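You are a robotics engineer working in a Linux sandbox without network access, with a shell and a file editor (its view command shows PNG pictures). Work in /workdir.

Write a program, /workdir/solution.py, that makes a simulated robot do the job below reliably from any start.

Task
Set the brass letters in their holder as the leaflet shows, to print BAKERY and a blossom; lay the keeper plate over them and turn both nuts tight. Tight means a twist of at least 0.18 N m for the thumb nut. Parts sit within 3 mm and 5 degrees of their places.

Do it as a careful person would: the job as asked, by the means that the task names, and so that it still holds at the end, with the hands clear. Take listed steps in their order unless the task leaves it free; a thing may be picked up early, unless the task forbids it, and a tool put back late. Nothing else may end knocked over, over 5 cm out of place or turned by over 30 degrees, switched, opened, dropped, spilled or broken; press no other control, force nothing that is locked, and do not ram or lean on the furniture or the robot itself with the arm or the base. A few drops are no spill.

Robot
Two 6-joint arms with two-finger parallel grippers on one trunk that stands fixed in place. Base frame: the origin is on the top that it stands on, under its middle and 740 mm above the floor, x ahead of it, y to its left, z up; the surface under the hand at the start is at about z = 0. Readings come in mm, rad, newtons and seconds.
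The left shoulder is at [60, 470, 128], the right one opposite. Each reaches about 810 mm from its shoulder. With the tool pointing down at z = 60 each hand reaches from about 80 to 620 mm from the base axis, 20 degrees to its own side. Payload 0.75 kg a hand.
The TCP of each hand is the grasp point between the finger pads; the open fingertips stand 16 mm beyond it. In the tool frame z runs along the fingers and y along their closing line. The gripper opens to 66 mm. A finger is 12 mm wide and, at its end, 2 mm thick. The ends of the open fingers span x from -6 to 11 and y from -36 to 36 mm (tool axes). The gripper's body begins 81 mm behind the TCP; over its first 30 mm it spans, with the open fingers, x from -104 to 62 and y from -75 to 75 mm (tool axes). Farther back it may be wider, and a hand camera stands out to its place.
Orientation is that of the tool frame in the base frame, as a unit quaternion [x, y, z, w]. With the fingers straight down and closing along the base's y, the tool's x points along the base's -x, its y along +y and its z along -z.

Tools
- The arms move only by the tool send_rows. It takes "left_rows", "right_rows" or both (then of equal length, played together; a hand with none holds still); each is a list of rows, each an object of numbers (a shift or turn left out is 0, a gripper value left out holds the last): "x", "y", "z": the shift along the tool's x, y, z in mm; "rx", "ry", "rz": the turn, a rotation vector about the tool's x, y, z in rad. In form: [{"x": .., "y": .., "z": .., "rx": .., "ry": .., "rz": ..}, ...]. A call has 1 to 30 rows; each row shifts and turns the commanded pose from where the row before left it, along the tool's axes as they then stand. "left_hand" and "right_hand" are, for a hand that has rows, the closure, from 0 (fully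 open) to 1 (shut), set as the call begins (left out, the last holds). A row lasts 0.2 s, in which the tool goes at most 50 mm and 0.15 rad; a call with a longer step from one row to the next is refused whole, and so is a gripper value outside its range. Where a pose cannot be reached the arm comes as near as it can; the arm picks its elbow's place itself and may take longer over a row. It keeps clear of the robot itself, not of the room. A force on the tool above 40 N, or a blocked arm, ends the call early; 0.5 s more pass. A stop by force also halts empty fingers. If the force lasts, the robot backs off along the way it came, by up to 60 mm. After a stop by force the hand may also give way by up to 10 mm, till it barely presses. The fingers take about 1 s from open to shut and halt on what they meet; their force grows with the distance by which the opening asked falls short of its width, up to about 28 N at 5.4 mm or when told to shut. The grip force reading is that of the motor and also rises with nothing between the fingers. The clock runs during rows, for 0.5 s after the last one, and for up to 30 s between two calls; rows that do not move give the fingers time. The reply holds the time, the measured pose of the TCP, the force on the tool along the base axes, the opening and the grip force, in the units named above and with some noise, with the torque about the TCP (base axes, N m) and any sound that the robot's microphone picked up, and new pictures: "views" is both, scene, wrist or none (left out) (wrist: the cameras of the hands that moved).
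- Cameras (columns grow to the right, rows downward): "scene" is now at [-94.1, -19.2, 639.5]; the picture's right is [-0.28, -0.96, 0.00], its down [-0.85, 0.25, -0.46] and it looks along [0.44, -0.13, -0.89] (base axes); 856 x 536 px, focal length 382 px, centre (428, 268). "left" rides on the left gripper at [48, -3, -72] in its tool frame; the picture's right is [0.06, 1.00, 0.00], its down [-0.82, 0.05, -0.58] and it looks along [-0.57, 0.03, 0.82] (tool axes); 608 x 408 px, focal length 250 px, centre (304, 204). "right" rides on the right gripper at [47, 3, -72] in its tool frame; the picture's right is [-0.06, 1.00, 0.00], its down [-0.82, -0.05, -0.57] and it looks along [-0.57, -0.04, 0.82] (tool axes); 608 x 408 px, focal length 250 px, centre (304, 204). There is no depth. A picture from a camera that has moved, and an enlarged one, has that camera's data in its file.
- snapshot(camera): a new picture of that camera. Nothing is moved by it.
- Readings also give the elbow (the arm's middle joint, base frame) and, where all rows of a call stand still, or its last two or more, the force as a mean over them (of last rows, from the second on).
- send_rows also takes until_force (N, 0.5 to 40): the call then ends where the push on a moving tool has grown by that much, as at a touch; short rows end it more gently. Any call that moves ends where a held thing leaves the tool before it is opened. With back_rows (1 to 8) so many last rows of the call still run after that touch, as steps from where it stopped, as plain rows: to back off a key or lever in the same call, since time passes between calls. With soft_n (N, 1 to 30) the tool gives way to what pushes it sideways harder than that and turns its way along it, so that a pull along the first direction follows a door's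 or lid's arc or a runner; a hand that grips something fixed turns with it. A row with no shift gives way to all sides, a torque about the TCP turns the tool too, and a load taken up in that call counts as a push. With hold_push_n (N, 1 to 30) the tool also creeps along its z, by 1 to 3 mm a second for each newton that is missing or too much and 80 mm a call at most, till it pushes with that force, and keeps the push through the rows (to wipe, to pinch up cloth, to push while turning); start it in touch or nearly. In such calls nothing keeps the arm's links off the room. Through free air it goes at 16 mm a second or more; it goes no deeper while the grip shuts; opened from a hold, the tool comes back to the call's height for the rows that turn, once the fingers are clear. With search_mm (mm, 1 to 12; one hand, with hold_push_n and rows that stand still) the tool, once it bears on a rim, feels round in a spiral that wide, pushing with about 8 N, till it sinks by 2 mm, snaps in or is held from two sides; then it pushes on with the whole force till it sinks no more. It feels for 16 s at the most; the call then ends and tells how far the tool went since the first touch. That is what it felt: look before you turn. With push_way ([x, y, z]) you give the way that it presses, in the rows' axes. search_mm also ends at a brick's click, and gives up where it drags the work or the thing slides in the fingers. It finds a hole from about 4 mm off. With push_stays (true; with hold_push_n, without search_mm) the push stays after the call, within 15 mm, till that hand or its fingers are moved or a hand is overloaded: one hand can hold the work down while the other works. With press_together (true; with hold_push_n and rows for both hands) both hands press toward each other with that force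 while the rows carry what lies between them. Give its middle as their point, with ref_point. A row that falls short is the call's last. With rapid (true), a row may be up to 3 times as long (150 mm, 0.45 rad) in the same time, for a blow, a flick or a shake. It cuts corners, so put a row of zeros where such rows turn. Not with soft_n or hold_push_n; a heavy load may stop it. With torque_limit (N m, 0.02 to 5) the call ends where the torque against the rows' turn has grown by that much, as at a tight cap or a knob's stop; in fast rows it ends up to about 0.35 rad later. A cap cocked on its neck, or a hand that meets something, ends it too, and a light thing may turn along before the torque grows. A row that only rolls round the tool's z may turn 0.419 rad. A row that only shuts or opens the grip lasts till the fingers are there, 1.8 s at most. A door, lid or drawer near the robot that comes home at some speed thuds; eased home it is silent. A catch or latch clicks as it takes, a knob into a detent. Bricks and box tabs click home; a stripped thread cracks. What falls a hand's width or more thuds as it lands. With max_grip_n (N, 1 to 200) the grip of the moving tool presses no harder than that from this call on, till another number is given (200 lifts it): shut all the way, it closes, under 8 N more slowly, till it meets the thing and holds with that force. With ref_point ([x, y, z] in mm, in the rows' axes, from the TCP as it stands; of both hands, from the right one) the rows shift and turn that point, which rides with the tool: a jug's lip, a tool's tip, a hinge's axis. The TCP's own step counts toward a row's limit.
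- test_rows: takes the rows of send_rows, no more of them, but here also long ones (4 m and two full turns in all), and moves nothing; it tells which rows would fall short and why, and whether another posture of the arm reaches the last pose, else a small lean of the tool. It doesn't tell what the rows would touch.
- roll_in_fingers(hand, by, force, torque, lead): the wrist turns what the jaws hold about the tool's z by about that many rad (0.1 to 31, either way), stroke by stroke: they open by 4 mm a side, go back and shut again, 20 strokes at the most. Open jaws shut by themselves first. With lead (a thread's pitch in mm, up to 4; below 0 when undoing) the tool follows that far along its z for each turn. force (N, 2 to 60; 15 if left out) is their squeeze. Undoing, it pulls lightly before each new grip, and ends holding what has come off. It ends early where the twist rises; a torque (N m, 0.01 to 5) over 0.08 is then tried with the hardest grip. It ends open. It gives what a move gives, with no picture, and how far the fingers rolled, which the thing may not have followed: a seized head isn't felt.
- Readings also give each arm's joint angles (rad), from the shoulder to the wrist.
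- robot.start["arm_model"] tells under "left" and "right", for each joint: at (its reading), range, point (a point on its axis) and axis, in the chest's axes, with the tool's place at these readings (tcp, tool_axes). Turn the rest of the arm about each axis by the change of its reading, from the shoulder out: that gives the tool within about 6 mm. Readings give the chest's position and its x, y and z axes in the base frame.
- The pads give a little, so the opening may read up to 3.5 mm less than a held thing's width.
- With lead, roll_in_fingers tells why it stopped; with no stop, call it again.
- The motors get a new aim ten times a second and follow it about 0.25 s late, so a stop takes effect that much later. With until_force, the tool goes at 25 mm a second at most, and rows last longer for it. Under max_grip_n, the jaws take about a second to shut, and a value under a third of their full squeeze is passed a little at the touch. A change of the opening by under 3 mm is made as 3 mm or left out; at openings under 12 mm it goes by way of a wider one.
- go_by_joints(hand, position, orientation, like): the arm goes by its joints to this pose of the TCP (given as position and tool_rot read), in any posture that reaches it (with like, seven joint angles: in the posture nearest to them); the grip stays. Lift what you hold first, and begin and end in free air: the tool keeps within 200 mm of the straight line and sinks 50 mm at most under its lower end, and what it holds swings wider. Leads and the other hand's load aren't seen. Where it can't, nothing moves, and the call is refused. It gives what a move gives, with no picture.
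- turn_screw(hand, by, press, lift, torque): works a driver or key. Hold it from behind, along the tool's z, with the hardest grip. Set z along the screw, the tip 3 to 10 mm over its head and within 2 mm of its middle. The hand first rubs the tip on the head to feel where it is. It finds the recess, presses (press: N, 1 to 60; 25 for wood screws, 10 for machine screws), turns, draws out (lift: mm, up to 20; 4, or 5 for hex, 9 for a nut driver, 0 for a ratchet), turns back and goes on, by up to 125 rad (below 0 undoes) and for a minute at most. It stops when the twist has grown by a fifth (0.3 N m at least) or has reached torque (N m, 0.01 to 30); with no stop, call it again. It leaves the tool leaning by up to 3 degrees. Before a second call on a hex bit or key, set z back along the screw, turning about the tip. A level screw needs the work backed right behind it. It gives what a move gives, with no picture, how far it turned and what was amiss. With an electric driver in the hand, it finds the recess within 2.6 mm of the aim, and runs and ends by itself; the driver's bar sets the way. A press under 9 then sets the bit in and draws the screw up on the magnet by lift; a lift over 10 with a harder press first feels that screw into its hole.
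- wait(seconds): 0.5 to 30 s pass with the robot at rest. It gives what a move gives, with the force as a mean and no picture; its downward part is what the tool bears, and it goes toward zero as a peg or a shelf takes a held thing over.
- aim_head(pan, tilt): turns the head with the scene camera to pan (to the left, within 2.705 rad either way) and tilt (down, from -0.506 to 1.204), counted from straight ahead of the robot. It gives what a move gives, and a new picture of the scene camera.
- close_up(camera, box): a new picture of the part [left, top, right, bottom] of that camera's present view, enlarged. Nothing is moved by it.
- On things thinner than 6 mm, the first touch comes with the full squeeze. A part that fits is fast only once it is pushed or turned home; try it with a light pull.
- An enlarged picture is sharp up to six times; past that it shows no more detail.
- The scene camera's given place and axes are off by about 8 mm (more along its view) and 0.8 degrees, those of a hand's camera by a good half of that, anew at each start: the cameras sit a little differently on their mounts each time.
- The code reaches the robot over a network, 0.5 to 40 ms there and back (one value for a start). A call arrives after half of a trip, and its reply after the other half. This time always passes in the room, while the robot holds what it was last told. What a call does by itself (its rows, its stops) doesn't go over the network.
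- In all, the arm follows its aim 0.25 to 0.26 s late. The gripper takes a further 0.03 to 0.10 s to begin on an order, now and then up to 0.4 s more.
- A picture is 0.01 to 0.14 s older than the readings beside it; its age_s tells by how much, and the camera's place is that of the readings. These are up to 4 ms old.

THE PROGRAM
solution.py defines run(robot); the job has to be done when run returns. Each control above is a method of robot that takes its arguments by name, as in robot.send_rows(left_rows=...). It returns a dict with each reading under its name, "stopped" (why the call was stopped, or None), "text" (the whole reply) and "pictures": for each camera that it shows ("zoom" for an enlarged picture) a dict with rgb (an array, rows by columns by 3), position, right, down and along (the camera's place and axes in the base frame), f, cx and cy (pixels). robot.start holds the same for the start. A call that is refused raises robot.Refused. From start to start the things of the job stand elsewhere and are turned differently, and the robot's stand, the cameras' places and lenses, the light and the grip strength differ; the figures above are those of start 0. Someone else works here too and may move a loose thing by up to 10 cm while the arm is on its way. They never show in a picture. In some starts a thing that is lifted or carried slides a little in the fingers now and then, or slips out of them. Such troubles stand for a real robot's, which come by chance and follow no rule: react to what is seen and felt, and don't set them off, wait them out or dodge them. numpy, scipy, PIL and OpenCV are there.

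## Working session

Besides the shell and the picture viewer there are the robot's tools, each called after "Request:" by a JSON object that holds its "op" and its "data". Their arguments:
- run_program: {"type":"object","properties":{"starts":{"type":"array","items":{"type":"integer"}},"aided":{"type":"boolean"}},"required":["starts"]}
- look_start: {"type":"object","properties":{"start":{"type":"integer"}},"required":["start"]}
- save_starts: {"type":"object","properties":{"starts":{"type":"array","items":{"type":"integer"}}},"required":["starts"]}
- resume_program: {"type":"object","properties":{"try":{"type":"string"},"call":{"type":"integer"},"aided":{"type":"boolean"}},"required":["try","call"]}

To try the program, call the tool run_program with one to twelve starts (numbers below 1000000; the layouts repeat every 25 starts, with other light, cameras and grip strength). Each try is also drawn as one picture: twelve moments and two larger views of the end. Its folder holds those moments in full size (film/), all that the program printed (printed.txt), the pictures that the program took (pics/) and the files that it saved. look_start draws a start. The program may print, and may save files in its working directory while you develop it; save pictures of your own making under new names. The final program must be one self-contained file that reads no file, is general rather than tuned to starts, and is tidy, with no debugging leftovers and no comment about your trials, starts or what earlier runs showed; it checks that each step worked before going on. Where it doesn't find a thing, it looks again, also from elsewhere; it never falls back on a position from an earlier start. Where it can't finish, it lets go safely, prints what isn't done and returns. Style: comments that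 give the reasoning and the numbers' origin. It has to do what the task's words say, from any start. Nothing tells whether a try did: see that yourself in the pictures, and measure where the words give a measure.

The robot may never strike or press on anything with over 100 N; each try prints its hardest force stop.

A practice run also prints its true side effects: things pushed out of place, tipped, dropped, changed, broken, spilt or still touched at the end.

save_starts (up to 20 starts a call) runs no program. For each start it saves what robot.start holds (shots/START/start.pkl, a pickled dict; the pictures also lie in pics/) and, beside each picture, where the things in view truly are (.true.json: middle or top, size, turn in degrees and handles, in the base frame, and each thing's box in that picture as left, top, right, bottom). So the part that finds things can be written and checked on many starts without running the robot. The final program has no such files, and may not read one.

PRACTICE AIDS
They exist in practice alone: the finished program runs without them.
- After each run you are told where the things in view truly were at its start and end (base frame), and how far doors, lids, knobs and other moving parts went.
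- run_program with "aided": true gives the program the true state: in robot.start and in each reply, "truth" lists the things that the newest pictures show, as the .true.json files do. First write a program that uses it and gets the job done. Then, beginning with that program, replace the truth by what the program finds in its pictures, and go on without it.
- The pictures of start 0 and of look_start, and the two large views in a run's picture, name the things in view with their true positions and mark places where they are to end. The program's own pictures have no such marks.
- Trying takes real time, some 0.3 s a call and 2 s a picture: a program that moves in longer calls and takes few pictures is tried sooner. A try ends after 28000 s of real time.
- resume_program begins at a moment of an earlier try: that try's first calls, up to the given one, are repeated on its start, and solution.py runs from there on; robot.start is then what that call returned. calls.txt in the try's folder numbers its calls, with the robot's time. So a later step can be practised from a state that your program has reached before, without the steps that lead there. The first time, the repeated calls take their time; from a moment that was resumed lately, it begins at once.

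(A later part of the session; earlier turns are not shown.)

Request:
{"op": "run_program", "data": {"starts": [234,235,236,237,238,239,240,241,242,243,244,245]}}

```text
start 234: the program ran to its end; ended at 1320 s after 763 calls; force stops 0; side effects: none; picture: runs/102_start234/film.png
truly, at the start (base frame, mm): letter b block middle [132.0, 169.0, 12.0], turned 21.0 degrees; letter a block middle [347.0, -191.0, 12.0], turned 24.0 degrees; letter k block middle [247.0, 198.0, 12.0], turned 121.0 degrees; letter e block middle [190.0, 120.0, 12.0], turned -167.0 degrees; letter r block middle [118.0, -284.0, 12.0], turned 173.0 degrees; letter y block middle [35.0, 222.0, 12.0], turned -95.0 degrees; blossom block middle [142.0, -241.0, 12.0], turned 80.0 degrees; keeper plate middle [264.0, -96.0, 17.0], turned -85.0 degrees; thumb nut middle [289.0, 97.0, 5.0], turned -29.0 degrees; thumb nut middle [302.0, -424.0, 5.0], turned -38.0 degrees; leaflet middle [523.0, -24.0, 133.0], turned -91.0 degrees; keeper rest middle [264.0, -96.0, 7.0], turned -85.0 degrees; type holder middle [160.0, -60.0, 20.0], turned -90.0 degrees; gold foil reel middle [560.0, -390.0, 50.0], turned 90.0 degrees; letter p block middle [70.0, 130.0, 12.0], turned -86.0 degrees; letter f block middle [80.0, -330.0, 12.0], turned -85.0 degrees
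truly, at the end (base frame, mm): letter b block middle [159.0, -121.0, 26.0], turned -90.0 degrees; letter a block middle [159.0, -102.0, 26.0], turned -90.0 degrees; letter k block middle [159.0, -81.0, 26.0], turned -90.0 degrees; letter e block middle [159.0, -62.0, 26.0], turned -90.0 degrees; letter r block middle [159.0, -43.0, 26.0], turned -90.0 degrees; letter y block middle [159.0, -24.0, 26.0], turned -90.0 degrees; blossom block middle [159.0, -4.0, 26.0], turned 90.0 degrees; keeper plate middle [159.0, -61.0, 24.0], turned -90.0 degrees; thumb nut middle [159.0, 42.0, 32.0], turned 46.0 degrees; thumb nut middle [159.0, -163.0, 32.0], turned -68.0 degrees; letter f block middle [80.0, -330.0, 12.0], turned -85.0 degrees; cake slice blank right side middle [218.0, 692.0, 1.0], turned to -0.0 degrees (shut 90.0, open 0.0); silver foil reel middle [540.0, -470.0, 30.0], turned 90.0 degrees; cake slice blank right ear middle [109.0, 660.0, 1.0], turned to -0.0 degrees (shut 107.0, open 0.0); gold foil reel middle [560.0, -390.0, 50.0], turned 90.0 degrees; brown slice lid middle [307.0, -759.0, 16.0], turned -170.0 degrees
truly, parts that move: cake slice blank right side turns from 90 (shut) to 0 (open) degrees: -0 at the start, -0 to -0 on the way, -0 at the end; cake slice blank right ear turns from 107 (shut) to 0 (open) degrees: -0 at the start, -0 to -0 on the way, -0 at the end
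Trying again: the left arm stopped in row 4 (left hand): the held thing left the tool.
Done.

start 235: the program ran to its end; ended at 1209 s after 676 calls; force stops 0; side effects: none; picture: runs/102_start235/film.png
truly, at the start (base frame, mm): letter b block middle [202.0, 290.0, 12.0], turned 10.0 degrees; letter a block middle [36.0, -158.0, 12.0], turned 11.0 degrees; letter k block middle [83.0, 206.0, 12.0], turned -45.0 degrees; letter e block middle [99.0, 160.0, 12.0], turned -87.0 degrees; letter r block middle [193.0, -299.0, 12.0], turned 141.0 degrees; letter y block middle [265.0, 132.0, 12.0], turned -110.0 degrees; blossom block middle [258.0, -272.0, 12.0], turned -15.0 degrees; keeper plate middle [293.0, -114.0, 17.0], turned -89.0 degrees; thumb nut middle [79.0, -49.0, 5.0], turned 31.0 degrees; thumb nut middle [18.0, -301.0, 5.0], turned -155.0 degrees; leaflet middle [473.0, -109.0, 133.0], turned -96.0 degrees; keeper rest middle [293.0, -114.0, 7.0], turned -89.0 degrees; type holder middle [160.0, -110.0, 20.0], turned -90.0 degrees; letter p block middle [70.0, 80.0, 12.0], turned -86.0 degrees; letter f block middle [80.0, -380.0, 12.0], turned -85.0 degrees; gold foil reel middle [560.0, -440.0, 50.0], turned 90.0 degrees
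truly, at the end (base frame, mm): letter b block middle [159.0, -171.0, 26.0], turned -90.0 degrees; letter a block middle [159.0, -152.0, 26.0], turned -90.0 degrees; letter k block middle [159.0, -131.0, 26.0], turned -90.0 degrees; letter e block middle [159.0, -112.0, 26.0], turned -90.0 degrees; letter r block middle [159.0, -93.0, 26.0], turned -90.0 degrees; letter y block middle [159.0, -74.0, 26.0], turned -90.0 degrees; blossom block middle [159.0, -54.0, 26.0], turned -90.0 degrees; keeper plate middle [159.0, -111.0, 24.0], turned -90.0 degrees; thumb nut middle [159.0, -8.0, 32.0], turned 179.0 degrees; thumb nut middle [159.0, -213.0, 32.0], turned -178.0 degrees; cake slice blank right side middle [218.0, 642.0, 1.0], turned to -0.0 degrees (shut 90.0, open 0.0); letter f block middle [80.0, -380.0, 12.0], turned -85.0 degrees; cake slice blank right ear middle [109.0, 610.0, 1.0], turned to -0.0 degrees (shut 107.0, open 0.0); cake slice blank middle [208.0, 700.0, 1.0], turned -90.0 degrees; silver foil reel middle [540.0, -520.0, 30.0], turned 90.0 degrees; gold foil reel middle [560.0, -440.0, 50.0], turned 90.0 degrees
truly, parts that move: cake slice blank right side turns from 90 (shut) to 0 (open) degrees: -0 at the start, -0 to -0 on the way, -0 at the end; cake slice blank right ear turns from 107 (shut) to 0 (open) degrees: -0 at the start, -0 to -0 on the way, -0 at the end
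Done.

start 236: the program ran to its end; ended at 1457 s after 826 calls; force stops 0; side effects: none; picture: runs/102_start236/film.png
truly, at the start (base frame, mm): letter b block middle [228.0, 62.0, 12.0], turned -2.0 degrees; letter a block middle [30.0, -234.0, 12.0], turned -177.0 degrees; letter k block middle [118.0, 244.0, 12.0], turned 165.0 degrees; letter e block middle [210.0, 227.0, 12.0], turned -110.0 degrees; letter r block middle [224.0, 3.0, 12.0], turned 158.0 degrees; letter y block middle [294.0, 104.0, 12.0], turned 152.0 degrees; blossom block middle [129.0, -332.0, 12.0], turned -90.0 degrees; keeper plate middle [289.0, -71.0, 17.0], turned -89.0 degrees; thumb nut middle [0.0, 186.0, 5.0], turned -18.0 degrees; thumb nut middle [334.0, -383.0, 5.0], turned -101.0 degrees; leaflet middle [447.0, -109.0, 133.0], turned -92.0 degrees; keeper rest middle [289.0, -71.0, 7.0], turned -89.0 degrees; type holder middle [160.0, -110.0, 20.0], turned -90.0 degrees; letter p block middle [70.0, 80.0, 12.0], turned -86.0 degrees; letter f block middle [80.0, -380.0, 12.0], turned -85.0 degrees; gold foil reel middle [560.0, -440.0, 50.0], turned 90.0 degrees
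truly, at the end (base frame, mm): letter b block middle [160.0, -171.0, 26.0], turned -90.0 degrees; letter a block middle [159.0, -152.0, 26.0], turned -90.0 degrees; letter k block middle [159.0, -131.0, 26.0], turned -90.0 degrees; letter e block middle [159.0, -112.0, 26.0], turned -90.0 degrees; letter r block middle [159.0, -93.0, 26.0], turned -90.0 degrees; letter y block middle [159.0, -73.0, 26.0], turned -90.0 degrees; blossom block middle [159.0, -54.0, 26.0], turned -90.0 degrees; keeper plate middle [160.0, -110.0, 24.0], turned -90.0 degrees; thumb nut middle [160.0, -8.0, 32.0], turned -31.0 degrees; thumb nut middle [160.0, -213.0, 32.0], turned 97.0 degrees; cake slice blank right side middle [217.0, 643.0, 1.0], turned to -0.0 degrees (shut 90.0, open 0.0); letter f block middle [80.0, -380.0, 12.0], turned -85.0 degrees; cake slice blank right ear middle [109.0, 610.0, 1.0], turned to -0.0 degrees (shut 107.0, open 0.0); cake slice blank middle [207.0, 700.0, 1.0], turned -90.0 degrees; silver foil reel middle [540.0, -520.0, 30.0], turned 90.0 degrees; gold foil reel middle [560.0, -440.0, 50.0], turned 90.0 degrees
truly, parts that move: cake slice blank right side turns from 90 (shut) to 0 (open) degrees: -0 at the start, -0 to -0 on the way, -0 at the end; cake slice blank right ear turns from 107 (shut) to 0 (open) degrees: -0 at the start, -0 to -0 on the way, -0 at the end
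Trying again: the K is not where it was.
Done.

start 237: the program ran to its end; ended at 1328 s after 751 calls; force stops 0; side effects: none; picture: runs/102_start237/film.png
truly, at the start (base frame, mm): letter b block middle [223.0, 257.0, 12.0], turned -64.0 degrees; letter a block middle [54.0, -280.0, 12.0], turned 107.0 degrees; letter k block middle [220.0, 135.0, 12.0], turned -65.0 degrees; letter e block middle [135.0, 196.0, 12.0], turned -153.0 degrees; letter r block middle [363.0, -153.0, 12.0], turned 17.0 degrees; letter y block middle [73.0, 355.0, 12.0], turned 146.0 degrees; blossom block middle [299.0, -373.0, 12.0], turned -130.0 degrees; keeper plate middle [265.0, -108.0, 17.0], turned -97.0 degrees; thumb nut middle [136.0, 132.0, 5.0], turned 72.0 degrees; thumb nut middle [202.0, -356.0, 5.0], turned -128.0 degrees; leaflet middle [509.0, -63.0, 133.0], turned -85.0 degrees; keeper rest middle [265.0, -108.0, 7.0], turned -97.0 degrees; type holder middle [160.0, -110.0, 20.0], turned -90.0 degrees; letter p block middle [70.0, 80.0, 12.0], turned -86.0 degrees; gold foil reel middle [560.0, -440.0, 50.0], turned 90.0 degrees; letter f block middle [80.0, -380.0, 12.0], turned -85.0 degrees
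truly, at the end (base frame, mm): letter b block middle [159.0, -171.0, 26.0], turned -90.0 degrees; letter a block middle [159.0, -152.0, 26.0], turned -90.0 degrees; letter k block middle [159.0, -131.0, 26.0], turned -90.0 degrees; letter e block middle [159.0, -112.0, 26.0], turned -90.0 degrees; letter r block middle [159.0, -93.0, 26.0], turned -90.0 degrees; letter y block middle [159.0, -73.0, 26.0], turned -90.0 degrees; blossom block middle [159.0, -54.0, 26.0], turned -90.0 degrees; keeper plate middle [160.0, -110.0, 24.0], turned -90.0 degrees; thumb nut middle [159.0, -8.0, 32.0], turned 160.0 degrees; thumb nut middle [159.0, -213.0, 32.0], turned -148.0 degrees; cake slice blank right side middle [217.0, 643.0, 1.0], turned to -0.0 degrees (shut 90.0, open 0.0); letter f block middle [80.0, -380.0, 12.0], turned -85.0 degrees; cake slice blank right ear middle [109.0, 610.0, 1.0], turned to -0.0 degrees (shut 107.0, open 0.0); silver foil reel middle [540.0, -520.0, 30.0], turned 90.0 degrees; gold foil reel middle [560.0, -440.0, 50.0], turned 90.0 degrees; leaflet middle [508.0, 700.0, 133.0], turned -90.0 degrees
truly, parts that move: cake slice blank right side turns from 90 (shut) to 0 (open) degrees: -0 at the start, -0 to -0 on the way, -0 at the end; cake slice blank right ear turns from 107 (shut) to 0 (open) degrees: -0 at the start, -0 to -0 on the way, -0 at the end
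Trying again: the K is not where it was.
Done.

start 238: the program ran to its end; ended at 1733 s after 994 calls; force stops 0; side effects: none; picture: runs/102_start238/film.png
truly, at the start (base frame, mm): letter b block middle [150.0, 193.0, 12.0], turned -45.0 degrees; letter a block middle [241.0, -248.0, 12.0], turned -23.0 degrees; letter k block middle [163.0, 69.0, 12.0], turned 51.0 degrees; letter e block middle [128.0, 249.0, 12.0], turned 104.0 degrees; letter r block middle [7.0, -187.0, 12.0], turned -4.0 degrees; letter y block middle [263.0, 151.0, 12.0], turned -96.0 degrees; blossom block middle [153.0, -314.0, 12.0], turned -127.0 degrees; keeper plate middle [221.0, -82.0, 17.0], turned -92.0 degrees; thumb nut middle [34.0, 146.0, 5.0], turned 145.0 degrees; thumb nut middle [178.0, -386.0, 5.0], turned 12.0 degrees; leaflet middle [395.0, -142.0, 133.0], turned -87.0 degrees; gold foil reel middle [510.0, -440.0, 50.0], turned 90.0 degrees; keeper rest middle [221.0, -82.0, 7.0], turned -92.0 degrees; silver foil reel middle [490.0, -520.0, 30.0], turned 90.0 degrees; type holder middle [110.0, -110.0, 20.0], turned -90.0 degrees; letter p block middle [20.0, 80.0, 12.0], turned -86.0 degrees
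truly, at the end (base frame, mm): letter b block middle [109.0, -171.0, 26.0], turned -90.0 degrees; letter a block middle [109.0, -152.0, 26.0], turned -90.0 degrees; letter k block middle [109.0, -131.0, 26.0], turned -90.0 degrees; letter e block middle [109.0, -112.0, 26.0], turned -90.0 degrees; letter r block middle [109.0, -93.0, 26.0], turned -90.0 degrees; letter y block middle [109.0, -73.0, 26.0], turned -90.0 degrees; blossom block middle [109.0, -54.0, 26.0], turned -90.0 degrees; keeper plate middle [109.0, -111.0, 24.0], turned -90.0 degrees; thumb nut middle [109.0, -8.0, 32.0], turned 143.0 degrees; thumb nut middle [109.0, -213.0, 32.0], turned 53.0 degrees; cake slice blank right side middle [168.0, 642.0, 1.0], turned to -0.0 degrees (shut 90.0, open 0.0); silver foil reel middle [490.0, -520.0, 30.0], turned 90.0 degrees; gold foil reel middle [510.0, -440.0, 50.0], turned 90.0 degrees; leaflet middle [459.0, 700.0, 133.0], turned -90.0 degrees; letter f block middle [30.0, -380.0, 12.0], turned -85.0 degrees; cake slice blank right ear middle [59.0, 610.0, 1.0], turned to -0.0 degrees (shut 107.0, open 0.0)
truly, parts that move: cake slice blank right side turns from 90 (shut) to 0 (open) degrees: -0 at the start, -0 to -0 on the way, -0 at the end; cake slice blank right ear turns from 107 (shut) to 0 (open) degrees: -0 at the start, -0 to -0 on the way, -0 at the end
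Trying again: the right arm stopped in row 5 (right hand): the held thing left the tool.
Trying again: the left arm stopped in row 4 (left hand): the held thing left the tool.
Trying again: the right arm stopped in row 6 (right hand): the held thing left the tool.
Trying again: the right arm stopped in row 4 (right hand): the held thing left the tool.
Done.

start 239: the program ran to its end; ended at 1276 s after 719 calls; force stops 0; side effects: none; picture: runs/102_start239/film.png
truly, at the start (base frame, mm): letter b block middle [165.0, 238.0, 12.0], turned 40.0 degrees; letter a block middle [300.0, -363.0, 12.0], turned 15.0 degrees; letter k block middle [165.0, 154.0, 12.0], turned -177.0 degrees; letter e block middle [325.0, 92.0, 12.0], turned 87.0 degrees; letter r block middle [259.0, -266.0, 12.0], turned 3.0 degrees; letter y block middle [12.0, 341.0, 12.0], turned -44.0 degrees; blossom block middle [45.0, -287.0, 12.0], turned -172.0 degrees; keeper plate middle [251.0, -23.0, 17.0], turned -95.0 degrees; thumb nut middle [328.0, -81.0, 5.0], turned 19.0 degrees; thumb nut middle [228.0, -338.0, 5.0], turned 45.0 degrees; keeper rest middle [251.0, -23.0, 7.0], turned -95.0 degrees; leaflet middle [474.0, -124.0, 133.0], turned -87.0 degrees; type holder middle [160.0, -60.0, 20.0], turned -90.0 degrees; letter p block middle [70.0, 130.0, 12.0], turned -86.0 degrees; gold foil reel middle [560.0, -390.0, 50.0], turned 90.0 degrees; letter f block middle [80.0, -330.0, 12.0], turned -85.0 degrees
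truly, at the end (base frame, mm): letter b block middle [159.0, -121.0, 26.0], turned -90.0 degrees; letter a block middle [159.0, -102.0, 26.0], turned -90.0 degrees; letter k block middle [159.0, -81.0, 26.0], turned -90.0 degrees; letter e block middle [159.0, -62.0, 26.0], turned -90.0 degrees; letter r block middle [159.0, -43.0, 26.0], turned -90.0 degrees; letter y block middle [159.0, -24.0, 26.0], turned -90.0 degrees; blossom block middle [159.0, -4.0, 26.0], turned -90.0 degrees; keeper plate middle [158.0, -60.0, 24.0], turned -90.0 degrees; thumb nut middle [159.0, 42.0, 32.0], turned -60.0 degrees; thumb nut middle [159.0, -163.0, 32.0], turned 24.0 degrees; letter f block middle [80.0, -330.0, 12.0], turned -85.0 degrees; cake slice blank right side middle [218.0, 692.0, 1.0], turned to -0.0 degrees (shut 90.0, open 0.0); cake slice blank right ear middle [109.0, 660.0, 1.0], turned to -0.0 degrees (shut 107.0, open 0.0); silver foil reel middle [540.0, -470.0, 30.0], turned 90.0 degrees; gold foil reel middle [560.0, -390.0, 50.0], turned 90.0 degrees; brown slice lid middle [307.0, -759.0, 16.0], turned -170.0 degrees
truly, parts that move: cake slice blank right side turns from 90 (shut) to 0 (open) degrees: -0 at the start, -0 to -0 on the way, -0 at the end; cake slice blank right ear turns from 107 (shut) to 0 (open) degrees: -0 at the start, -0 to -0 on the way, -0 at the end
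Done.

start 240: the program ran to its end; ended at 1302 s after 798 calls; force stops 0; side effects: none; picture: runs/102_start240/film.png
truly, at the start (base frame, mm): letter b block middle [221.0, 98.0, 12.0], turned 98.0 degrees; letter a block middle [-62.0, -54.0, 12.0], turned -167.0 degrees; letter k block middle [45.0, 220.0, 12.0], turned -53.0 degrees; letter e block middle [183.0, -14.0, 12.0], turned -163.0 degrees; letter r block middle [209.0, -389.0, 12.0], turned -139.0 degrees; letter y block middle [210.0, 193.0, 12.0], turned 31.0 degrees; blossom block middle [162.0, -246.0, 12.0], turned -56.0 degrees; keeper plate middle [254.0, -46.0, 17.0], turned -89.0 degrees; thumb nut middle [322.0, 153.0, 5.0], turned -37.0 degrees; thumb nut middle [-31.0, -332.0, 5.0], turned -57.0 degrees; leaflet middle [437.0, -117.0, 133.0], turned -96.0 degrees; keeper rest middle [254.0, -46.0, 7.0], turned -89.0 degrees; type holder middle [110.0, -60.0, 20.0], turned -90.0 degrees; gold foil reel middle [510.0, -390.0, 50.0], turned 90.0 degrees; letter p block middle [20.0, 130.0, 12.0], turned -86.0 degrees; letter f block middle [30.0, -330.0, 12.0], turned -85.0 degrees
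truly, at the end (base frame, mm): letter b block middle [109.0, -120.0, 26.0], turned -90.0 degrees; letter a block middle [109.0, -102.0, 26.0], turned -90.0 degrees; letter k block middle [109.0, -81.0, 26.0], turned -90.0 degrees; letter e block middle [109.0, -62.0, 26.0], turned -90.0 degrees; letter r block middle [109.0, -43.0, 26.0], turned -90.0 degrees; letter y block middle [109.0, -23.0, 26.0], turned -90.0 degrees; blossom block middle [109.0, -3.0, 26.0], turned -90.0 degrees; keeper plate middle [110.0, -60.0, 24.0], turned -90.0 degrees; thumb nut middle [109.0, 42.0, 32.0], turned 31.0 degrees; thumb nut middle [109.0, -163.0, 32.0], turned -76.0 degrees; silver foil reel middle [490.0, -470.0, 30.0], turned 90.0 degrees; gold foil reel middle [510.0, -390.0, 50.0], turned 90.0 degrees; cake slice blank right side middle [167.0, 693.0, 1.0], turned to -0.0 degrees (shut 90.0, open 0.0); letter f block middle [30.0, -330.0, 12.0], turned -85.0 degrees; cake slice blank right ear middle [59.0, 660.0, 1.0], turned to -0.0 degrees (shut 107.0, open 0.0); brown slice lid middle [257.0, -759.0, 16.0], turned -170.0 degrees
truly, parts that move: cake slice blank right side turns from 90 (shut) to 0 (open) degrees: -0 at the start, -0 to -0 on the way, -0 at the end; cake slice blank right ear turns from 107 (shut) to 0 (open) degrees: -0 at the start, -0 to -0 on the way, -0 at the end
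Done.

start 241: the program ran to its end; ended at 1165 s after 634 calls; force stops 0; side effects: none; picture: runs/102_start241/film.png
truly, at the start (base frame, mm): letter b block middle [44.0, 220.0, 12.0], turned -90.0 degrees; letter a block middle [236.0, -286.0, 12.0], turned 82.0 degrees; letter k block middle [41.0, 120.0, 12.0], turned -59.0 degrees; letter e block middle [98.0, 128.0, 12.0], turned 132.0 degrees; letter r block middle [233.0, -93.0, 12.0], turned 170.0 degrees; letter y block middle [129.0, 79.0, 12.0], turned -108.0 degrees; blossom block middle [234.0, -388.0, 12.0], turned 157.0 degrees; keeper plate middle [317.0, -151.0, 17.0], turned -98.0 degrees; thumb nut middle [281.0, 184.0, 5.0], turned 113.0 degrees; thumb nut middle [215.0, -452.0, 5.0], turned 15.0 degrees; leaflet middle [487.0, -28.0, 133.0], turned -92.0 degrees; keeper rest middle [317.0, -151.0, 7.0], turned -98.0 degrees; type holder middle [160.0, -110.0, 20.0], turned -90.0 degrees; letter p block middle [70.0, 80.0, 12.0], turned -86.0 degrees; letter f block middle [80.0, -380.0, 12.0], turned -85.0 degrees; gold foil reel middle [560.0, -440.0, 50.0], turned 90.0 degrees
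truly, at the end (base frame, mm): letter b block middle [159.0, -171.0, 26.0], turned -90.0 degrees; letter a block middle [159.0, -152.0, 26.0], turned -90.0 degrees; letter k block middle [159.0, -131.0, 26.0], turned -90.0 degrees; letter e block middle [159.0, -112.0, 26.0], turned -90.0 degrees; letter r block middle [159.0, -93.0, 26.0], turned -90.0 degrees; letter y block middle [159.0, -73.0, 26.0], turned -90.0 degrees; blossom block middle [159.0, -54.0, 26.0], turned 90.0 degrees; keeper plate middle [159.0, -110.0, 24.0], turned -90.0 degrees; thumb nut middle [159.0, -8.0, 32.0], turned -175.0 degrees; thumb nut middle [159.0, -213.0, 32.0], turned 73.0 degrees; cake slice blank right side middle [217.0, 643.0, 1.0], turned to -0.0 degrees (shut 90.0, open 0.0); letter f block middle [80.0, -380.0, 12.0], turned -85.0 degrees; cake slice blank right ear middle [109.0, 610.0, 1.0], turned to -0.0 degrees (shut 107.0, open 0.0); silver foil reel middle [540.0, -520.0, 30.0], turned 90.0 degrees; gold foil reel middle [560.0, -440.0, 50.0], turned 90.0 degrees; leaflet middle [508.0, 700.0, 133.0], turned -90.0 degrees
truly, parts that move: cake slice blank right side turns from 90 (shut) to 0 (open) degrees: -0 at the start, -0 to -0 on the way, -0 at the end; cake slice blank right ear turns from 107 (shut) to 0 (open) degrees: -0 at the start, -0 to -0 on the way, -0 at the end
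Done.

start 242: the program ran to its end; ended at 1304 s after 782 calls; force stops 0; side effects: none; picture: runs/102_start242/film.png
truly, at the start (base frame, mm): letter b block middle [143.0, 83.0, 12.0], turned -89.0 degrees; letter a block middle [278.0, -331.0, 12.0], turned 171.0 degrees; letter k block middle [-1.0, 114.0, 12.0], turned -107.0 degrees; letter e block middle [265.0, 93.0, 12.0], turned -64.0 degrees; letter r block middle [-1.0, -189.0, 12.0], turned 89.0 degrees; letter y block middle [49.0, 169.0, 12.0], turned 80.0 degrees; blossom block middle [50.0, -124.0, 12.0], turned -148.0 degrees; keeper plate middle [268.0, -110.0, 17.0], turned -90.0 degrees; thumb nut middle [314.0, 240.0, 5.0], turned 103.0 degrees; thumb nut middle [131.0, -311.0, 5.0], turned -63.0 degrees; leaflet middle [487.0, -128.0, 133.0], turned -94.0 degrees; keeper rest middle [268.0, -110.0, 7.0], turned -90.0 degrees; type holder middle [160.0, -110.0, 20.0], turned -90.0 degrees; letter p block middle [70.0, 80.0, 12.0], turned -86.0 degrees; letter f block middle [80.0, -380.0, 12.0], turned -85.0 degrees; gold foil reel middle [560.0, -440.0, 50.0], turned 90.0 degrees
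truly, at the end (base frame, mm): letter b block middle [159.0, -170.0, 26.0], turned -90.0 degrees; letter a block middle [159.0, -151.0, 26.0], turned -90.0 degrees; letter k block middle [159.0, -131.0, 26.0], turned -90.0 degrees; letter e block middle [159.0, -112.0, 26.0], turned -90.0 degrees; letter r block middle [159.0, -93.0, 26.0], turned -90.0 degrees; letter y block middle [159.0, -73.0, 26.0], turned -90.0 degrees; blossom block middle [159.0, -52.0, 26.0], turned -90.0 degrees; keeper plate middle [160.0, -110.0, 24.0], turned -90.0 degrees; thumb nut middle [159.0, -8.0, 32.0], turned 174.0 degrees; thumb nut middle [159.0, -213.0, 32.0], turned -81.0 degrees; cake slice blank right side middle [217.0, 643.0, 1.0], turned to -0.0 degrees (shut 90.0, open 0.0); letter f block middle [80.0, -380.0, 12.0], turned -85.0 degrees; cake slice blank right ear middle [109.0, 610.0, 1.0], turned to -0.0 degrees (shut 107.0, open 0.0); silver foil reel middle [540.0, -520.0, 30.0], turned 90.0 degrees; gold foil reel middle [560.0, -440.0, 50.0], turned 90.0 degrees; leaflet middle [508.0, 700.0, 133.0], turned -90.0 degrees
truly, parts that move: cake slice blank right side turns from 90 (shut) to 0 (open) degrees: -0 at the start, -0 to -0 on the way, -0 at the end; cake slice blank right ear turns from 107 (shut) to 0 (open) degrees: -0 at the start, -0 to -0 on the way, -0 at the end
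Done.

start 243: the program ran to its end; ended at 1186 s after 679 calls; force stops 0; side effects: none; picture: runs/102_start243/film.png
truly, at the start (base frame, mm): letter b block middle [230.0, -37.0, 12.0], turned 87.0 degrees; letter a block middle [36.0, -94.0, 12.0], turned -90.0 degrees; letter k block middle [54.0, 273.0, 12.0], turned 37.0 degrees; letter e block middle [82.0, 192.0, 12.0], turned 113.0 degrees; letter r block middle [226.0, -336.0, 12.0], turned -66.0 degrees; letter y block middle [31.0, 190.0, 12.0], turned -143.0 degrees; blossom block middle [28.0, -279.0, 12.0], turned 54.0 degrees; keeper plate middle [323.0, -108.0, 17.0], turned -82.0 degrees; thumb nut middle [217.0, 200.0, 5.0], turned -121.0 degrees; thumb nut middle [84.0, -279.0, 5.0], turned 116.0 degrees; keeper rest middle [323.0, -108.0, 7.0], turned -82.0 degrees; leaflet middle [496.0, -131.0, 133.0], turned -93.0 degrees; type holder middle [160.0, -110.0, 20.0], turned -90.0 degrees; letter p block middle [70.0, 80.0, 12.0], turned -86.0 degrees; letter f block middle [80.0, -380.0, 12.0], turned -85.0 degrees; gold foil reel middle [560.0, -440.0, 50.0], turned 90.0 degrees
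truly, at the end (base frame, mm): letter b block middle [159.0, -171.0, 26.0], turned -90.0 degrees; letter a block middle [159.0, -152.0, 26.0], turned -90.0 degrees; letter k block middle [159.0, -131.0, 26.0], turned -90.0 degrees; letter e block middle [159.0, -112.0, 26.0], turned -90.0 degrees; letter r block middle [159.0, -93.0, 26.0], turned -90.0 degrees; letter y block middle [159.0, -74.0, 26.0], turned -90.0 degrees; blossom block middle [159.0, -54.0, 26.0], turned 90.0 degrees; keeper plate middle [159.0, -110.0, 24.0], turned -90.0 degrees; thumb nut middle [159.0, -8.0, 32.0], turned -50.0 degrees; thumb nut middle [159.0, -213.0, 32.0], turned 96.0 degrees; cake slice blank right side middle [217.0, 643.0, 1.0], turned to -0.0 degrees (shut 90.0, open 0.0); letter f block middle [80.0, -380.0, 12.0], turned -85.0 degrees; cake slice blank right ear middle [109.0, 610.0, 1.0], turned to -0.0 degrees (shut 107.0, open 0.0); cake slice blank middle [207.0, 700.0, 1.0], turned -90.0 degrees; silver foil reel middle [540.0, -520.0, 30.0], turned 90.0 degrees; gold foil reel middle [560.0, -440.0, 50.0], turned 90.0 degrees
truly, parts that move: cake slice blank right side turns from 90 (shut) to 0 (open) degrees: -0 at the start, -0 to -0 on the way, -0 at the end; cake slice blank right ear turns from 107 (shut) to 0 (open) degrees: -0 at the start, -0 to -0 on the way, -0 at the end
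Done.

start 244: the program ran to its end; ended at 1137 s after 629 calls; force stops 0; side effects: none; picture: runs/102_start244/film.png
truly, at the start (base frame, mm): letter b block middle [253.0, -47.0, 12.0], turned -100.0 degrees; letter a block middle [205.0, -274.0, 12.0], turned 168.0 degrees; letter k block middle [189.0, 154.0, 12.0], turned 7.0 degrees; letter e block middle [53.0, -123.0, 12.0], turned -92.0 degrees; letter r block middle [1.0, -123.0, 12.0], turned -20.0 degrees; letter y block middle [22.0, 145.0, 12.0], turned -156.0 degrees; blossom block middle [422.0, -348.0, 12.0], turned 50.0 degrees; keeper plate middle [276.0, -214.0, 17.0], turned -93.0 degrees; thumb nut middle [185.0, 233.0, 5.0], turned 121.0 degrees; thumb nut middle [218.0, -396.0, 5.0], turned -154.0 degrees; keeper rest middle [276.0, -214.0, 7.0], turned -93.0 degrees; leaflet middle [509.0, -45.0, 133.0], turned -91.0 degrees; type holder middle [160.0, -110.0, 20.0], turned -90.0 degrees; gold foil reel middle [560.0, -440.0, 50.0], turned 90.0 degrees; letter p block middle [70.0, 80.0, 12.0], turned -86.0 degrees; letter f block middle [80.0, -380.0, 12.0], turned -85.0 degrees
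truly, at the end (base frame, mm): letter b block middle [159.0, -171.0, 26.0], turned -90.0 degrees; letter a block middle [159.0, -152.0, 26.0], turned -90.0 degrees; letter k block middle [159.0, -131.0, 26.0], turned -90.0 degrees; letter e block middle [159.0, -112.0, 26.0], turned -90.0 degrees; letter r block middle [160.0, -93.0, 26.0], turned -90.0 degrees; letter y block middle [160.0, -73.0, 26.0], turned -90.0 degrees; blossom block middle [160.0, -53.0, 26.0], turned -90.0 degrees; keeper plate middle [160.0, -110.0, 24.0], turned -90.0 degrees; thumb nut middle [159.0, -8.0, 32.0], turned -164.0 degrees; thumb nut middle [159.0, -213.0, 32.0], turned -175.0 degrees; cake slice blank right side middle [217.0, 643.0, 1.0], turned to -0.0 degrees (shut 90.0, open 0.0); letter f block middle [80.0, -380.0, 12.0], turned -85.0 degrees; cake slice blank right ear middle [109.0, 610.0, 1.0], turned to -0.0 degrees (shut 107.0, open 0.0); cake slice blank middle [207.0, 700.0, 1.0], turned -90.0 degrees; keeper rest middle [275.0, -214.0, 7.0], turned -93.0 degrees; silver foil reel middle [540.0, -520.0, 30.0], turned 90.0 degrees
truly, parts that move: cake slice blank right side turns from 90 (shut) to 0 (open) degrees: -0 at the start, -0 to -0 on the way, -0 at the end; cake slice blank right ear turns from 107 (shut) to 0 (open) degrees: -0 at the start, -0 to -0 on the way, -0 at the end
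Done.

start 245: the program ran to its end; ended at 1350 s after 789 calls; force stops 0; side effects: none; picture: runs/102_start245/film.png
truly, at the start (base frame, mm): letter b block middle [37.0, 127.0, 12.0], turned -28.0 degrees; letter a block middle [-14.0, -137.0, 12.0], turned 26.0 degrees; letter k block middle [119.0, 140.0, 12.0], turned 152.0 degrees; letter e block middle [238.0, 115.0, 12.0], turned -21.0 degrees; letter r block middle [18.0, -270.0, 12.0], turned -163.0 degrees; letter y block middle [128.0, 310.0, 12.0], turned 104.0 degrees; blossom block middle [257.0, -381.0, 12.0], turned 114.0 degrees; keeper plate middle [276.0, -171.0, 17.0], turned -81.0 degrees; thumb nut middle [120.0, 221.0, 5.0], turned 145.0 degrees; thumb nut middle [184.0, -340.0, 5.0], turned -23.0 degrees; leaflet middle [482.0, -66.0, 133.0], turned -82.0 degrees; type holder middle [160.0, -110.0, 20.0], turned -90.0 degrees; keeper rest middle [276.0, -171.0, 7.0], turned -81.0 degrees; gold foil reel middle [560.0, -440.0, 50.0], turned 90.0 degrees; letter p block middle [70.0, 80.0, 12.0], turned -86.0 degrees; silver foil reel middle [540.0, -520.0, 30.0], turned 90.0 degrees
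truly, at the end (base frame, mm): letter b block middle [159.0, -171.0, 26.0], turned -90.0 degrees; letter a block middle [159.0, -152.0, 26.0], turned -90.0 degrees; letter k block middle [159.0, -131.0, 26.0], turned -90.0 degrees; letter e block middle [159.0, -112.0, 26.0], turned -90.0 degrees; letter r block middle [159.0, -93.0, 26.0], turned -90.0 degrees; letter y block middle [159.0, -73.0, 26.0], turned -90.0 degrees; blossom block middle [159.0, -53.0, 26.0], turned 91.0 degrees; keeper plate middle [159.0, -110.0, 24.0], turned -90.0 degrees; thumb nut middle [159.0, -8.0, 32.0], turned -135.0 degrees; thumb nut middle [159.0, -213.0, 32.0], turned -37.0 degrees; cake slice blank right side middle [218.0, 642.0, 1.0], turned to -0.0 degrees (shut 90.0, open 0.0); letter f block middle [80.0, -380.0, 12.0], turned -85.0 degrees; cake slice blank right ear middle [109.0, 610.0, 1.0], turned to -0.0 degrees (shut 107.0, open 0.0); cake slice blank middle [208.0, 700.0, 1.0], turned -90.0 degrees; silver foil reel middle [540.0, -520.0, 30.0], turned 90.0 degrees; gold foil reel middle [560.0, -440.0, 50.0], turned 90.0 degrees
truly, parts that move: cake slice blank right side turns from 90 (shut) to 0 (open) degrees: -0 at the start, -0 to -0 on the way, -0 at the end; cake slice blank right ear turns from 107 (shut) to 0 (open) degrees: -0 at the start, -0 to -0 on the way, -0 at the end
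Trying again: the B is not where it was.
Trying again: the fingers missed the K.
Trying again: the stud's tip is not in sight.
Done.
```

```bash
cd /workdir && cmp solution.py /tmp/clean_100.py && echo identical && python3 -m py_compile solution.py && wc -l solution.py && grep -nE "open\(|pickle|truth|imwrite|\.save\(|np\.load|TODO|DEBUG" solution.py | head; grep -niE "start [0-9]|trial|earlier run" solution.py | head; sed -n 1,45p solution.py
```

```text
identical
1659 solution.py
227:    """Refine the pose T, which may be off by slack mm. spread: how far the truth
"""Set BAKERY and a blossom in the type holder, lay the keeper on, tighten both nuts.

Between steps both hands are parked and the head camera surveys the table. The
next step is chosen from what it sees, so a part that was moved or lost is simply
fetched again. The arms' readings are millimetres and degrees off, so all fine
work is aimed with the hand's camera, which sees fingers, load and goal at once.
"""

import collections
import contextlib
import itertools

import cv2
import numpy as np
from scipy.spatial.transform import Rotation

# ---------------------------------------------------------------------------
# Poses: 4 x 4 matrices, lengths in mm, angles in rad
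# ---------------------------------------------------------------------------

inv, norm = np.linalg.inv, np.linalg.norm
UP = np.array([0.0, 0.0, 1.0])


def pose(p=(0, 0, 0), R=np.eye(3)):
    T = np.eye(4)
    T[:3, :3], T[:3, 3] = R, p
    return T


def shift(x=0.0, y=0.0, z=0.0):
    return pose((x, y, z))


def turn(x=0.0, y=0.0, z=0.0):
    """The pure turn with this rotation vector."""
    return pose(R=cv2.Rodrigues(np.array([x, y, z], float))[0])


def raised(T, by):
    return shift(z=by) @ T


def nudge(step):
    return shift(*step[:3]) @ turn(*step[3:])
```

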